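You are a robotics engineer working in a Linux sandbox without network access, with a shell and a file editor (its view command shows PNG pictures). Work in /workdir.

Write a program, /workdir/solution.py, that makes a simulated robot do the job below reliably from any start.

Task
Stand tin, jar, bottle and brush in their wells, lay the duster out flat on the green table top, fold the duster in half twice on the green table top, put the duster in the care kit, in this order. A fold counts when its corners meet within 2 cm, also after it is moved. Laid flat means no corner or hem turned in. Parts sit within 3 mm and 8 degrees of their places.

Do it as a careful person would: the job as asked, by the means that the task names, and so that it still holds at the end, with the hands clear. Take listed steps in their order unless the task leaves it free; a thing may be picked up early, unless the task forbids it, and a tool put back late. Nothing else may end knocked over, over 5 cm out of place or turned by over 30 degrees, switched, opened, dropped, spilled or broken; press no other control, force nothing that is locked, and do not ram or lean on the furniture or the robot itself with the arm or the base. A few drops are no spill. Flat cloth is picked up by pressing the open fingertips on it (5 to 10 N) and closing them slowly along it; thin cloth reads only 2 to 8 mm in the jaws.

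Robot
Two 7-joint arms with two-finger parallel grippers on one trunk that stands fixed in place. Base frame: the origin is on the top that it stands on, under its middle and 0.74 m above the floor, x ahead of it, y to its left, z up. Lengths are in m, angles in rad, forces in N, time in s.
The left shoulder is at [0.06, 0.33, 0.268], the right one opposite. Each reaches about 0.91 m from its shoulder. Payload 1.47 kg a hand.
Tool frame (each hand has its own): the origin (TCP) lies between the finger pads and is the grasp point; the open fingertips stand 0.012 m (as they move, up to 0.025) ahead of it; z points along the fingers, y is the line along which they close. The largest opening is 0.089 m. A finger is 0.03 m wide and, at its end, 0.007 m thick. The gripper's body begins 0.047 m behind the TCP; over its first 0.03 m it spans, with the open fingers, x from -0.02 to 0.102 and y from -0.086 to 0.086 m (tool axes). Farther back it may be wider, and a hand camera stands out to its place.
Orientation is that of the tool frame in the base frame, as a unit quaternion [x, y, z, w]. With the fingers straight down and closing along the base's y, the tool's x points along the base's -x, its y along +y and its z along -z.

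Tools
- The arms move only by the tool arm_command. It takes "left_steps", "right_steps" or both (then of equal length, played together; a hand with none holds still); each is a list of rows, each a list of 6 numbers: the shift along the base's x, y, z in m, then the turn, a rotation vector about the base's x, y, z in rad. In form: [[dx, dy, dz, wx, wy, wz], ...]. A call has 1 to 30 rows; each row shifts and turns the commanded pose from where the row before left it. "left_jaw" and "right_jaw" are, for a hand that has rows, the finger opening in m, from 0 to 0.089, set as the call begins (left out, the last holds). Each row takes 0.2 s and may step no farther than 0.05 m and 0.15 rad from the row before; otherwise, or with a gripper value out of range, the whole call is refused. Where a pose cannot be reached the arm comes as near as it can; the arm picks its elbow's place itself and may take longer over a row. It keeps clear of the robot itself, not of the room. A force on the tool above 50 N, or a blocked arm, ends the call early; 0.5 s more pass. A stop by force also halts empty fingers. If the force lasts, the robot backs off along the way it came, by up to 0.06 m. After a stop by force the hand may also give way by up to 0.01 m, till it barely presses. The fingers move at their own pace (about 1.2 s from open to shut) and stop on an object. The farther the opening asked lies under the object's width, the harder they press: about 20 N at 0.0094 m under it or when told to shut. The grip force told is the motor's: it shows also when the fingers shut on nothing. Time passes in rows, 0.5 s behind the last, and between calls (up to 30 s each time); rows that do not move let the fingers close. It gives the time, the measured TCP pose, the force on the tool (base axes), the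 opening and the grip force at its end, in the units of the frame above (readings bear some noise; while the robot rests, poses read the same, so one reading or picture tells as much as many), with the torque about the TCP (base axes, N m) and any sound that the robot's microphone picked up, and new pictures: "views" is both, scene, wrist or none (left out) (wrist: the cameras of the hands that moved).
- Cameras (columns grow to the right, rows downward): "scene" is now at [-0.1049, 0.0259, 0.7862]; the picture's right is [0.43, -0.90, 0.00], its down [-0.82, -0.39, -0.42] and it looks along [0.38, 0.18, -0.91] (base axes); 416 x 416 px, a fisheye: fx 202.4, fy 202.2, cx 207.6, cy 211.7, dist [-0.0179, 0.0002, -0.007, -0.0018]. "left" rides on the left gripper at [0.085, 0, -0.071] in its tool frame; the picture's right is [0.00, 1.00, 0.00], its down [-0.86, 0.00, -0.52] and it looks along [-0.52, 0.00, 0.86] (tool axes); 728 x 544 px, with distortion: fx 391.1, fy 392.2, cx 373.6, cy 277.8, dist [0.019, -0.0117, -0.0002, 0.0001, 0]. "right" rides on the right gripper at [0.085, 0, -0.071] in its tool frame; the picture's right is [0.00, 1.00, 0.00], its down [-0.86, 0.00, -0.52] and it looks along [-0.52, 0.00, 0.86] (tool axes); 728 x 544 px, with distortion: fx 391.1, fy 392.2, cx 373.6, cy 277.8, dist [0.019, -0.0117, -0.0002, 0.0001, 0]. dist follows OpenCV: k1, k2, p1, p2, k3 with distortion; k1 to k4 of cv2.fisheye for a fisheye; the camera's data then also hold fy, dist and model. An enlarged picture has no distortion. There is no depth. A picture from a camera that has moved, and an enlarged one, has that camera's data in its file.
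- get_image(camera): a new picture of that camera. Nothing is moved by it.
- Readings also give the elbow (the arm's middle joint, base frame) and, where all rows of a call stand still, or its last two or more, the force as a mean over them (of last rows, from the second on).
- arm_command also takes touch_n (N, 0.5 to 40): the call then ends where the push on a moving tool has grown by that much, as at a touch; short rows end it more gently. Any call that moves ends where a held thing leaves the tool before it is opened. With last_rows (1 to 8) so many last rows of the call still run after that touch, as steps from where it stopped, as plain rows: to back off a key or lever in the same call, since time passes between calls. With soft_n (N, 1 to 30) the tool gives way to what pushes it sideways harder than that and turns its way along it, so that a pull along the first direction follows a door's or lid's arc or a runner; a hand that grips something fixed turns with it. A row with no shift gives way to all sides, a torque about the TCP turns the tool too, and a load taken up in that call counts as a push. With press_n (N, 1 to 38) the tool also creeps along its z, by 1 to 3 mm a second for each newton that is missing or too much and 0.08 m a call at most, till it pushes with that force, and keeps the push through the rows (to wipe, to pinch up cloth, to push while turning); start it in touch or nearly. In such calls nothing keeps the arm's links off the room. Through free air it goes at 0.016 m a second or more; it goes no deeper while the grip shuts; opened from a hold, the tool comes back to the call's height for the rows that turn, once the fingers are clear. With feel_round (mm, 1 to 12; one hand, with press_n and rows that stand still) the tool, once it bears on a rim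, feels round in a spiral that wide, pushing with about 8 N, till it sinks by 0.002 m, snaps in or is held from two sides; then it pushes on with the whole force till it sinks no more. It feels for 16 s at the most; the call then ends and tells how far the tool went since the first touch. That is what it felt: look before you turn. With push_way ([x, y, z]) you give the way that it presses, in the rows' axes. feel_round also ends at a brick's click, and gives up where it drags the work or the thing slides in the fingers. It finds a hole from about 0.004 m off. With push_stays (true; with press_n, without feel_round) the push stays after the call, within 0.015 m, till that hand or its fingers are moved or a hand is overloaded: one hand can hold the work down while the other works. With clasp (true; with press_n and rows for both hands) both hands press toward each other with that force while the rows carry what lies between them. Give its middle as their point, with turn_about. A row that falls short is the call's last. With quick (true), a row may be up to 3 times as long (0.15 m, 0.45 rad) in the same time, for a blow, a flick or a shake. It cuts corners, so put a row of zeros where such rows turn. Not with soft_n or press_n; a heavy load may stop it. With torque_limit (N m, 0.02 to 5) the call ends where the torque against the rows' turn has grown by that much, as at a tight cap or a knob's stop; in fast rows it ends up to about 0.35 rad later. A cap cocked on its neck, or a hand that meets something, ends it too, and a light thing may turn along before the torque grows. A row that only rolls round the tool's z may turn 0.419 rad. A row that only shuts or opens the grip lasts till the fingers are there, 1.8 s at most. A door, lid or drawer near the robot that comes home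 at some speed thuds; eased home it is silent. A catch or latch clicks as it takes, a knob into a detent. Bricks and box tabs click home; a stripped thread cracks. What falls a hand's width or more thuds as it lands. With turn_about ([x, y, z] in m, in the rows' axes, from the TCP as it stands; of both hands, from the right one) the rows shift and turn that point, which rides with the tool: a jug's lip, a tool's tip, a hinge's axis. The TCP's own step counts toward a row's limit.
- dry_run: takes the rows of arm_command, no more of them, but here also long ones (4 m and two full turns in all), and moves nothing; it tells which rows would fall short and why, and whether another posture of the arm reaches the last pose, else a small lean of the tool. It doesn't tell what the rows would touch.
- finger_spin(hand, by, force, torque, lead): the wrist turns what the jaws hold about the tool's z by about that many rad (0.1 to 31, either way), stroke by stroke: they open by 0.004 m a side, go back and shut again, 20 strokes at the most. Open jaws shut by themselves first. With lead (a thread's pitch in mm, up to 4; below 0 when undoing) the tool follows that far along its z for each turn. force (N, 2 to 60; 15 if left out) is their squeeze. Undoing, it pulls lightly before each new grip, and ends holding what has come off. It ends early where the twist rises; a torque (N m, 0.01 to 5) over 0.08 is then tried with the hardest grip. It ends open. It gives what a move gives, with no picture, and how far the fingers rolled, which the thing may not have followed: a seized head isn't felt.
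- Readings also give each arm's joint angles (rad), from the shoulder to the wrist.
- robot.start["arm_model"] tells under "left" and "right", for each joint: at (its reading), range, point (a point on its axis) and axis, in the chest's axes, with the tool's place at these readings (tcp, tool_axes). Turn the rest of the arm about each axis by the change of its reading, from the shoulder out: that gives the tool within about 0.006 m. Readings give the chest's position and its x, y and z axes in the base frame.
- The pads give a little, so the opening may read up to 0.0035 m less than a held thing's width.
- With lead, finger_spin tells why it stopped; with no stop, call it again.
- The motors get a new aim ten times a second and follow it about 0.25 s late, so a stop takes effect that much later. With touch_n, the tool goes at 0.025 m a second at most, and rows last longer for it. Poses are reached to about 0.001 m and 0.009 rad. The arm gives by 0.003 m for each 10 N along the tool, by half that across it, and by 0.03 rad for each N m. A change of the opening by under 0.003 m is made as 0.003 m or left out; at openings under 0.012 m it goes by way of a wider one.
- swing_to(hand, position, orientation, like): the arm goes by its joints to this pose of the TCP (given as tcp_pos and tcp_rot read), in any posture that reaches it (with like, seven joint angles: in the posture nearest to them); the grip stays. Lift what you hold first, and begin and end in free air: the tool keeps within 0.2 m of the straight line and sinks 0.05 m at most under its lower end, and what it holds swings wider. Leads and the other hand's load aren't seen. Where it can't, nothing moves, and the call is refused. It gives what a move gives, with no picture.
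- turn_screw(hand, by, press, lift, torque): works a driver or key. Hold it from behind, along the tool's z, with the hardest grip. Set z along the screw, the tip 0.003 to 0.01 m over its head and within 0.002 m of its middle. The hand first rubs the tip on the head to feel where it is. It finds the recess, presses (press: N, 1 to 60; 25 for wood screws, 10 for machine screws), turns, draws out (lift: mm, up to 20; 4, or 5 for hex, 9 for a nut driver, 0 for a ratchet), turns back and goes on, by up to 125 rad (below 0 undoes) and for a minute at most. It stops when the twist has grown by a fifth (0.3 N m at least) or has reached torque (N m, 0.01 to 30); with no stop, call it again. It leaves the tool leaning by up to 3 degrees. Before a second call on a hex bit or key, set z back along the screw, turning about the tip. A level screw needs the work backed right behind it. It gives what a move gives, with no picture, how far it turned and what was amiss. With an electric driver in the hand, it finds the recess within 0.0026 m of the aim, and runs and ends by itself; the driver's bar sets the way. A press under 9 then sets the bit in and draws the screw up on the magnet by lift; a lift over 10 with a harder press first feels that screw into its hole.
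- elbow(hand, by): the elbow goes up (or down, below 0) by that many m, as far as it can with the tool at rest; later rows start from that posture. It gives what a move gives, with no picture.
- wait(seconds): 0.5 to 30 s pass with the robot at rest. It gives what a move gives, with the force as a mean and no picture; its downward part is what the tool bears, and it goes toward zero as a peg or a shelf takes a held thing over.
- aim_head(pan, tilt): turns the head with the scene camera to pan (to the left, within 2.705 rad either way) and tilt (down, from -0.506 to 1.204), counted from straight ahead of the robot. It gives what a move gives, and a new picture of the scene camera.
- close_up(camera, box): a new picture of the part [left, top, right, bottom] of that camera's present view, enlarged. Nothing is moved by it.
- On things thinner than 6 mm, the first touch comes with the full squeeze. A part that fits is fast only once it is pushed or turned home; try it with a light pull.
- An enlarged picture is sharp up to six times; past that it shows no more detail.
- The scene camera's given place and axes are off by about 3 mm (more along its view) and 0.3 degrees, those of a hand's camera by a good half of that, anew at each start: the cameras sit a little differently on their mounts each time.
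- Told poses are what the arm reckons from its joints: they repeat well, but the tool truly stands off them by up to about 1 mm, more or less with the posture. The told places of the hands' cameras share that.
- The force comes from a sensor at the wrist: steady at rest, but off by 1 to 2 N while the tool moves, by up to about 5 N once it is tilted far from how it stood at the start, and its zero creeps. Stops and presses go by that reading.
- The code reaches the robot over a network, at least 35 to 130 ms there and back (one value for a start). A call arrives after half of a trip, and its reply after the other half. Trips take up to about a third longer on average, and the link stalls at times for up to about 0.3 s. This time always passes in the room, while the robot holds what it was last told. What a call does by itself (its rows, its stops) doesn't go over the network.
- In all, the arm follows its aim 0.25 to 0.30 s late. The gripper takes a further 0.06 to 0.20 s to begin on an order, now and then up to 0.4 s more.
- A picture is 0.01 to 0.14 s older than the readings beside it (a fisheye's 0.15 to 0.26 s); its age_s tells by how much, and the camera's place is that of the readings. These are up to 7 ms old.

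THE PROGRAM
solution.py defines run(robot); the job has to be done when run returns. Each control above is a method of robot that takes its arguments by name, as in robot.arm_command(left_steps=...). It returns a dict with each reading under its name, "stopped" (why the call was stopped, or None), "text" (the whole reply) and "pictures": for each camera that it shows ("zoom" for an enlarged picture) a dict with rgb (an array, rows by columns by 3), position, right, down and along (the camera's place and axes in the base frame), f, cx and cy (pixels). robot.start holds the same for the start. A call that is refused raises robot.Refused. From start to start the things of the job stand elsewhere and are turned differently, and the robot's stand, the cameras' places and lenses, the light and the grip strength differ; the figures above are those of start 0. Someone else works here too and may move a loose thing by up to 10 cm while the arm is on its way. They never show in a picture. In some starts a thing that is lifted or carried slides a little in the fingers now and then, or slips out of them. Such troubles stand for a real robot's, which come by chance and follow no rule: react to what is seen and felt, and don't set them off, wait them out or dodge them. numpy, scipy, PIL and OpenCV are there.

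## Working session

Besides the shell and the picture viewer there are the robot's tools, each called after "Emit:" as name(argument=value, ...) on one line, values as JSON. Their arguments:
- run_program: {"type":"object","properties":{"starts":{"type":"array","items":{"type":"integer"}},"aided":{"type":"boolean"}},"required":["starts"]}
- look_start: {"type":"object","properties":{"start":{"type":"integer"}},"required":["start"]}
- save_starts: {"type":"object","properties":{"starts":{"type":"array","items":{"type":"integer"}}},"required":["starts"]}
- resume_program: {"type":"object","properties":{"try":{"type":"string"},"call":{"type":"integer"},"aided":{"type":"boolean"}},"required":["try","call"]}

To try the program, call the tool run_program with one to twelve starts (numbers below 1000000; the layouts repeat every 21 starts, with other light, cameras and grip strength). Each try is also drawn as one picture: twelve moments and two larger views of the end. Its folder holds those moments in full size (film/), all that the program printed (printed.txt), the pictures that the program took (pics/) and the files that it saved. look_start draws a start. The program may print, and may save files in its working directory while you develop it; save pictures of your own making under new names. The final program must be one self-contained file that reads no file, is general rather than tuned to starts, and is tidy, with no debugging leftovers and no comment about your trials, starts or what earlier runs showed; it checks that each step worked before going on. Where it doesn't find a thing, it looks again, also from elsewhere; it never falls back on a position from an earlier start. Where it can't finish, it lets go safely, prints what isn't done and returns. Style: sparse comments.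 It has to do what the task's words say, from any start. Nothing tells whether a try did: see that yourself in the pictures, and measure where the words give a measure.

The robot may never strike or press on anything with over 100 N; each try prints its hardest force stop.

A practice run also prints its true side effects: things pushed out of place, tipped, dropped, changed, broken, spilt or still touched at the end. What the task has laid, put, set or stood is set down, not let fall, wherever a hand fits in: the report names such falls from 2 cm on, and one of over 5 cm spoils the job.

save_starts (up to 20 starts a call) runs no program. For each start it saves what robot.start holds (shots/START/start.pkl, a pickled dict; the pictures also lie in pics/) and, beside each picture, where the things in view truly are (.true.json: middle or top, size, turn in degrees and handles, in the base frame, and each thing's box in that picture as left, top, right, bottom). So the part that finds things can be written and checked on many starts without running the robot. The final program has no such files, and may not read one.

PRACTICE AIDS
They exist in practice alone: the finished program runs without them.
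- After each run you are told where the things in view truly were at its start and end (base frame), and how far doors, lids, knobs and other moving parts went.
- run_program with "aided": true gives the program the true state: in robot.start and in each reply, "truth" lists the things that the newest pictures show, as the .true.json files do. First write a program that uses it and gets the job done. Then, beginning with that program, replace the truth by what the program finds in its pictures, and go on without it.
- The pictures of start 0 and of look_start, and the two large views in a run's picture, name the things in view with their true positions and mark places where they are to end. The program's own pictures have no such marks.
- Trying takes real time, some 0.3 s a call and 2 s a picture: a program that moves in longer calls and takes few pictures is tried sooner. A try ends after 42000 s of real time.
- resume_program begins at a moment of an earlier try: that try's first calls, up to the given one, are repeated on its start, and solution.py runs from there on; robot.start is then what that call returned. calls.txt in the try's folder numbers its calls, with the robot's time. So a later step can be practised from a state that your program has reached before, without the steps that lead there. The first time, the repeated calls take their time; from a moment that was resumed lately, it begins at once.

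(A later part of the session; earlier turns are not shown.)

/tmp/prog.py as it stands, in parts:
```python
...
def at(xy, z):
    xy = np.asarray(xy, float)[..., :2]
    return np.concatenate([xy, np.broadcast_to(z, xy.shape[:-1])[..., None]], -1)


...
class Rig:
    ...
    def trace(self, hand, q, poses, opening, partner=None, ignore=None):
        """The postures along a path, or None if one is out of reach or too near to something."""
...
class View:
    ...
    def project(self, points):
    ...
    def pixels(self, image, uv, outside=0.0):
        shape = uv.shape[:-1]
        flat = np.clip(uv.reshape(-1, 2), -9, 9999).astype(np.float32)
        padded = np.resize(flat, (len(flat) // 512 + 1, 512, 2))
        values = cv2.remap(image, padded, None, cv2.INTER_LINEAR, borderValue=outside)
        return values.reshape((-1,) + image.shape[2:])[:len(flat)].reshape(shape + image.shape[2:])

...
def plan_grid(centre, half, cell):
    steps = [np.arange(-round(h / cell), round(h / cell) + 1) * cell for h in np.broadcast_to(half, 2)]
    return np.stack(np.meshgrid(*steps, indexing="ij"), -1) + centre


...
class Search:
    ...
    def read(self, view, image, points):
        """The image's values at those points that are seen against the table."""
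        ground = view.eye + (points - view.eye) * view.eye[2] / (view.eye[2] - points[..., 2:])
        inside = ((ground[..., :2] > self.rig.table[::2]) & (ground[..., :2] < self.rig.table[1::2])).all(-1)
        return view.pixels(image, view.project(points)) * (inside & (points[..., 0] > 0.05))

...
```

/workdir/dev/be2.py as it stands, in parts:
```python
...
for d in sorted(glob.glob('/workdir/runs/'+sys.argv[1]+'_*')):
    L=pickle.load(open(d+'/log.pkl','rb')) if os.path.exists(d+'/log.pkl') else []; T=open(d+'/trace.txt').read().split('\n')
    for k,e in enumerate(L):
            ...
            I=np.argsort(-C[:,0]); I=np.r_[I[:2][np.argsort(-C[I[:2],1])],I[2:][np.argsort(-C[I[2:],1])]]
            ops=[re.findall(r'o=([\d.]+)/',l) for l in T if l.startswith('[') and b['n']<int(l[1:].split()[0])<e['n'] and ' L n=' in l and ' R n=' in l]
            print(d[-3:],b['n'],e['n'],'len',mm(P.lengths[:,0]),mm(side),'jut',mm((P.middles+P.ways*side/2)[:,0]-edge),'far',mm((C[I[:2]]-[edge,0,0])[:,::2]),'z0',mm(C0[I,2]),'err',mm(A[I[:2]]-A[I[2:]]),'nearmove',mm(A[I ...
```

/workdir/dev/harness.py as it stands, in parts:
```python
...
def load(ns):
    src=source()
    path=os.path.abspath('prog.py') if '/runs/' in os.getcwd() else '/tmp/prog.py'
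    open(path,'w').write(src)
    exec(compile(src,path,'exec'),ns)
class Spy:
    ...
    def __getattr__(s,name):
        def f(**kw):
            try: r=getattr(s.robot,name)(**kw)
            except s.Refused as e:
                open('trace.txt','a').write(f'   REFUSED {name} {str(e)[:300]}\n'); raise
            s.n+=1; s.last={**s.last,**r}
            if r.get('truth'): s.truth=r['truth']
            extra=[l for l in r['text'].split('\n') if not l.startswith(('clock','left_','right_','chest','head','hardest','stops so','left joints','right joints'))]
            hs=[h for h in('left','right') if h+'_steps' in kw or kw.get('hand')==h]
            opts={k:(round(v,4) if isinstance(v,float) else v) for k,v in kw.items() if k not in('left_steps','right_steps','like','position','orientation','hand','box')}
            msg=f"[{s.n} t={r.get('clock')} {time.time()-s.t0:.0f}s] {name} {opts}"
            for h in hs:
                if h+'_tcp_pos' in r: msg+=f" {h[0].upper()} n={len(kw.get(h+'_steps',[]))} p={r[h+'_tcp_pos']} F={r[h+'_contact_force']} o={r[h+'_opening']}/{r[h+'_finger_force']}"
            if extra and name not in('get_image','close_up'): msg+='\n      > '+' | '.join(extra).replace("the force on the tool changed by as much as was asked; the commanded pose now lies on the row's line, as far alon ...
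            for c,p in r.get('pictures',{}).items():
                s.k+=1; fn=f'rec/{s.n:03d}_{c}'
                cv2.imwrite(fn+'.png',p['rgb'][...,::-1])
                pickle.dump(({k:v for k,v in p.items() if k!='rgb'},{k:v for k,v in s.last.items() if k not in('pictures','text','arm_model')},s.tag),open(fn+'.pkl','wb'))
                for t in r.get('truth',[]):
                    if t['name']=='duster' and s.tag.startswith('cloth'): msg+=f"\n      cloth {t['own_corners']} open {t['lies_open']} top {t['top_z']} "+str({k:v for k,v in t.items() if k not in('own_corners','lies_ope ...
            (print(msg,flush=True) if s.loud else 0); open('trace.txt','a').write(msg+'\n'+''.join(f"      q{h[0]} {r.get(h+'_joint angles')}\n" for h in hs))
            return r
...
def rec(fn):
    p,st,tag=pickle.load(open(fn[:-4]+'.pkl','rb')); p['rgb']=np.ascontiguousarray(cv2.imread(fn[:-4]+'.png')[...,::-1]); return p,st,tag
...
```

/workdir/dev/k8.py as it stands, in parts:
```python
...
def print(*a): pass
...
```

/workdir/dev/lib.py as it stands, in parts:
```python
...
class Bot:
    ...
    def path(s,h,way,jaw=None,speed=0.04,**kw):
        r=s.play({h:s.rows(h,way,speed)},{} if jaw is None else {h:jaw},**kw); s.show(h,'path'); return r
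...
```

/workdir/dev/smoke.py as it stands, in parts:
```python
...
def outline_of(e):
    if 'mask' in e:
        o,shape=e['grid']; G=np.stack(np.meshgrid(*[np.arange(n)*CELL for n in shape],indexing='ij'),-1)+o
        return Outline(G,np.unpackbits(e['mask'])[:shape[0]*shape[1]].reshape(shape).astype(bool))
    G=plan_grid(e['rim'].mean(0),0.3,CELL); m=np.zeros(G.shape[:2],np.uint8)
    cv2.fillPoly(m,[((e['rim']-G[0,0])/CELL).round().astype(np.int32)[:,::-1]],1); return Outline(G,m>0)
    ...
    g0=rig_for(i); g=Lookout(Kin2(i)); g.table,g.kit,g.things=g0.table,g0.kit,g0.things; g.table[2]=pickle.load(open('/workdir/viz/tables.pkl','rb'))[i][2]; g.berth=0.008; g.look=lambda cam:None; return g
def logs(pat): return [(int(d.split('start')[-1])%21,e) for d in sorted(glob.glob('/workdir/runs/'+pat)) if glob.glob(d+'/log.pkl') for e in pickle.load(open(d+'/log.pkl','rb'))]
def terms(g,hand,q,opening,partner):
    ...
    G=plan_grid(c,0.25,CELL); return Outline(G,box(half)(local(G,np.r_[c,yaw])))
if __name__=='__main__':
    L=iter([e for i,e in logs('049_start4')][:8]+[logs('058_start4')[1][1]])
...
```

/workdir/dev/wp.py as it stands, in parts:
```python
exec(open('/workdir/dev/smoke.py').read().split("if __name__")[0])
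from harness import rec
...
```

View /workdir/viz/m.png

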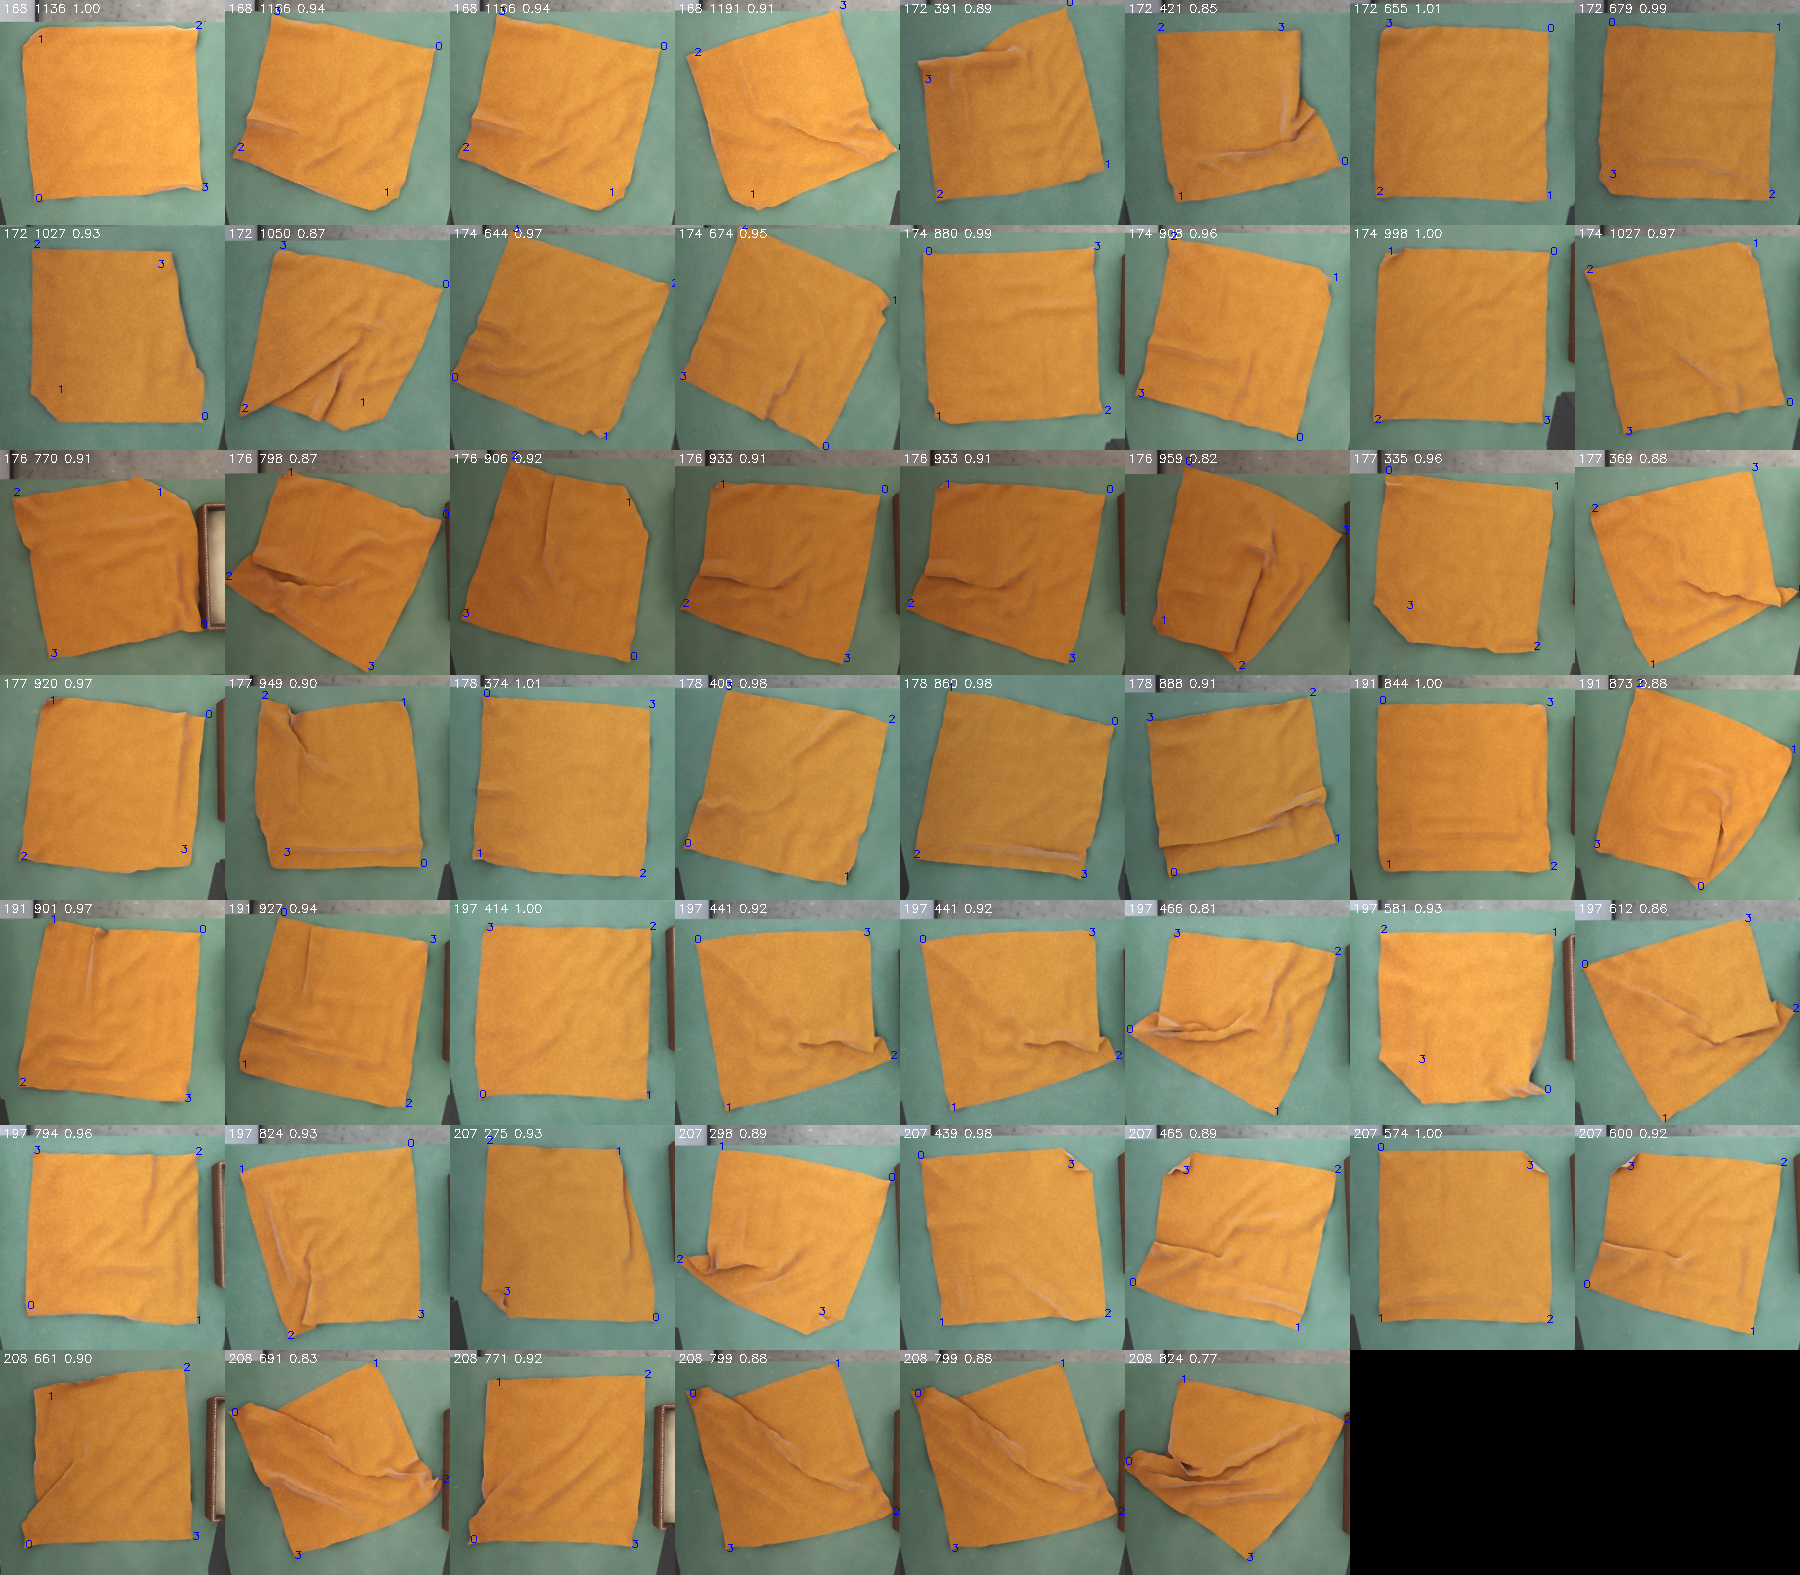

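```bash
cd /workdir && cat > dev/pk.py <<'EOF'
exec(open('/workdir/dev/smoke.py').read().split("if __name__")[0])
from harness import rec
import re
mm=lambda v:str((np.array(v)*1000).round().astype(int).tolist()).replace(' ','')
T=[]
for d in sorted(glob.glob('/workdir/runs/'+sys.argv[1]+'_*')):
    L=pickle.load(open(d+'/log.pkl','rb')) if os.path.exists(d+'/log.pkl') else []; X=open(d+'/trace.txt').read().split('\n')
    for k,e in enumerate(L):
        if e.get('stage') in('strip','packet','tray'):
            b=L[k-1]; ops=[re.findall(r'o=([\d.]+)/',l) for l in X if l.startswith('[') and b['n']<int(l[1:].split()[0])<e['n'] and ' L n=' in l and ' R n=' in l]
            edge=0.5995 if b['table'][1]>0.57 else 0.5495; C=np.array(b['truth']['own_corners']); A=np.array(e['truth']['own_corners'])
            print(d[-3:],e['stage'],'/'.join(f'{float(v)*1000:.1f}' for v in ops[1]),*(('edge',mm(C-[edge,C[:,1].mean(),0]),'->',mm(A-A.mean(0)*[1,1,0]),round(cdist(A,A).max()*1000)) if e['stage']!='strip' else ()))
        if e.get('stage')=='packet': pk=e
        if e.get('stage')=='tray':
            for x in (pk,b,e):
                p=rec(d+'/'+x['pic'])[0]; v=View(p); g=plan_grid(outline_of(x).centre,0.11,0.00075)
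                im=np.ascontiguousarray(v.pixels(p['rgb'],v.project(at(g,0.005)))[::-1,::-1]); cv2.putText(im,f"{d[-3:]} {x['n']}",(3,12),0,0.4,(255,255,255),1)
                for j,c in enumerate(x['truth']['own_corners']): cv2.putText(im,str(j),tuple((((g[-1,-1]-c[:2])/0.00075)[::-1]+[-3,3]).astype(int).tolist()),0,0.35,(0,0,255),1)
                T.append(im)
T+=[T[0]*0]*(-len(T)%6)
cv2.imwrite('/workdir/viz/m.png',np.vstack([np.hstack(T[i:i+6]) for i in range(0,len(T),6)])[...,::-1])
EOF
python dev/pk.py 140 | grep -v strip; python dev/pk.py 141
```

```text
168 packet 7.4/2.0 edge [[26,3,-6],[-268,5,4],[-264,-16,1],[18,9,-16]] -> [[-2,-9,1],[-2,16,1],[4,-6,1],[0,0,8]] 25
171 packet 2.0/2.0 edge [[22,-6,-1],[19,7,4],[-272,-1,7],[-264,-1,1]] -> [[-5,-6,16],[-8,7,8],[3,-2,2],[9,0,1]] 21
171 tray 3.2/2.9 edge [[25,-3,15],[11,-8,7],[18,3,-4],[15,8,-6]] -> [[6,-7,15],[-11,-10,10],[0,6,8],[4,11,6]] 26
171 packet 2.0/2.0 edge [[17,-3,6],[-274,1,1],[-274,-1,2],[18,4,9]] -> [[-2,-1,8],[1,3,1],[2,1,1],[-2,-2,7]] 9
171 tray 3.6/3.2 edge [[22,-1,4],[15,2,-9],[18,2,-6],[23,-2,2]] -> [[-3,-2,13],[4,4,26],[1,3,22],[-2,-5,15]] 16
174 packet 11.1/2.3 edge [[23,-7,0],[15,7,16],[-274,3,9],[-266,-4,1]] -> [[-2,-3,20],[6,8,8],[-6,1,7],[2,-6,1]] 20
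174 tray 7.6/3.2 edge [[23,-2,15],[10,5,6],[18,-6,5],[22,3,-6]] -> [[8,2,38],[-8,1,33],[-4,-5,39],[6,1,26]] 17
175 packet 2.0/2.0 edge [[-272,-1,3],[-278,0,1],[16,-8,4],[14,8,14]] -> [[12,1,1],[8,2,1],[-3,-11,1],[-16,8,1]] 29
177 packet 2.1/2.1 edge [[-272,-8,4],[-270,3,6],[13,3,-11],[13,3,-14]] -> [[-3,-4,1],[-3,8,2],[2,-1,8],[3,-2,11]] 15
177 tray 8.8/2.9 edge [[21,-2,-2],[9,-3,2],[17,2,6],[19,4,8]] -> [[5,1,9],[-4,-1,13],[-2,-1,16],[1,2,17]] 10
178 packet 2.0/2.0 edge [[-272,-8,5],[18,2,8],[24,6,8],[-268,-1,10]] -> [[-2,-1,2],[2,1,10],[-2,-2,9],[3,4,7]] 9
178 tray 2.8/2.8 edge [[13,-1,-11],[17,3,4],[19,-2,1],[14,2,1]] -> [[7,-2,8],[-1,8,12],[-5,-5,10],[-2,1,9]] 14
190 strip 1.7/1.7
190 packet 2.1/2.1 edge [[-271,3,5],[-270,-7,5],[22,-5,9],[8,11,-16]] -> [[-6,7,3],[-6,-4,3],[-4,-16,1],[16,12,15]] 37
190 tray 10.1/2.3 edge [[0,-6,3],[11,-6,2],[22,-4,-1],[-3,15,15]] -> [[77,108,6],[-27,-36,21],[-37,-39,16],[-11,-34,6]] 186
191 strip 1.6/1.6
191 packet 2.1/2.1 edge [[20,2,-5],[23,-6,2],[-266,-6,7],[-260,9,1]] -> [[3,1,8],[-2,-6,7],[-4,-5,3],[2,9,1]] 17
191 tray 7.6/3.7 edge [[16,5,5],[21,-2,5],[19,-4,-1],[5,2,0]] -> [[-2,4,12],[1,-3,13],[2,-3,10],[-3,1,6]] 9
194 strip 1.5/1.5
194 packet 2.0/2.0 edge [[28,9,-6],[-260,-6,9],[-258,-5,13],[21,1,-1]] -> [[-1,4,9],[-4,1,8],[-2,1,8],[6,-5,8]] 12
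194 tray 3.5/4.5 edge [[20,1,-1],[23,-4,-5],[22,-2,-2],[27,6,-4]] -> [[-4,-1,19],[7,1,14],[-7,-6,21],[3,5,15]] 17
197 strip 1.5/1.5
197 packet 1.9/1.9 edge [[13,5,-25],[21,-15,1],[-270,-1,3],[-266,10,2]] -> [[17,10,19],[-2,-11,6],[-9,-5,2],[-6,7,2]] 34
197 tray 9.2/3.0 edge [[12,18,17],[26,-3,-1],[22,-9,-2],[11,-6,0]] -> [[-13,18,28],[8,-2,13],[7,-10,7],[-3,-5,6]] 40
199 strip 1.7/1.7
199 packet 9.1/1.9 edge [[21,3,-7],[-268,-5,1],[-260,-4,19],[21,6,-5]] -> [[1,-1,12],[-4,-1,1],[2,0,7],[2,0,9]] 12
199 tray 10.8/3.1 edge [[24,1,4],[12,-3,-15],[22,1,-4],[22,1,-3]] -> [[3,0,23],[-5,-3,6],[1,2,19],[0,-1,21]] 19
202 strip 1.5/1.5
202 strip 1.5/1.5
202 strip 1.5/1.5
202 strip 1.5/1.5
202 packet 2.0/2.5 edge [[17,-7,-5],[4,10,2],[-268,-1,5],[-262,-1,1]] -> [[0,-2,15],[16,13,7],[-10,-5,4],[-4,-5,1]] 32
202 tray 3.5/3.2 edge [[20,-2,10],[4,16,6],[22,-11,-3],[21,-4,-7]] -> [[6,-2,25],[-14,13,14],[2,-10,15],[6,-2,7]] 27
204 strip 1.5/1.5
204 packet 2.0/2.0 edge [[30,2,-3],[-264,-2,4],[-268,-2,1],[20,2,-3]] -> [[-2,-2,8],[-2,0,2],[-5,2,1],[8,-1,8]] 14
204 tray 2.7/3.2 edge [[24,-1,-6],[21,-2,-9],[19,-5,-11],[21,7,-5]] -> [[-3,-3,18],[1,-2,8],[2,-5,6],[-1,9,13]] 16
206 strip 1.6/1.6
206 packet 1.9/1.9 edge [[-260,-5,2],[14,9,7],[20,-2,-22],[-260,-3,1]] -> [[-7,-3,1],[12,7,3],[-1,0,9],[-4,-4,1]] 22
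206 tray 9.6/3.2 edge [[17,-7,-11],[10,11,-2],[18,-2,3],[16,-3,-13]] -> [[4,-7,11],[-13,9,12],[6,-4,11],[4,2,7]] 23
207 strip 1.6/1.6
207 packet 8.0/2.6 edge [[-272,1,1],[-260,0,2],[20,-2,-6],[18,2,-4]] -> [[-5,1,1],[7,0,1],[-2,-1,7],[0,1,6]] 12
207 tray 3.8/3.2 edge [[22,-6,-5],[22,6,-4],[25,-2,5],[23,1,3]] -> [[-1,-5,8],[-5,1,6],[5,1,13],[2,2,12]] 12
208 strip 1.6/1.6
208 packet 2.0/2.0 edge [[-260,-15,10],[14,-1,4],[24,9,-15],[-264,7,3]] -> [[-6,-12,6],[8,-6,12],[4,8,16],[-6,12,2]] 24
208 tray 3.2/2.4 edge [[23,-5,-12],[21,7,3],[9,4,13],[5,-7,0]] -> [[35,-25,11],[23,-12,18],[12,-17,20],[-68,54,7]] 130
209 strip 1.4/1.4
209 packet 10.1/2.2 edge [[22,5,-4],[-270,-2,1],[-268,-9,7],[23,8,-5]] -> [[1,-3,7],[1,2,1],[0,-1,2],[-3,3,7]] 8
209 tray 4.0/3.2 edge [[22,1,5],[16,1,-4],[19,0,-4],[16,-3,6]] -> [[-1,1,12],[4,2,6],[3,1,6],[-7,-3,13]] 14
209 strip 1.4/1.4
209 packet 10.8/2.2 edge [[13,-19,2],[16,-1,-3],[-264,3,2],[-252,18,4]] -> [[-1,-10,9],[-1,10,13],[-5,-5,1],[8,5,2]] 20
209 tray 4.0/2.9 edge [[13,-4,7],[-4,1,14],[7,-6,1],[0,9,2]] -> [[8,-2,34],[-8,-2,34],[0,-4,29],[-1,8,23]] 17
```

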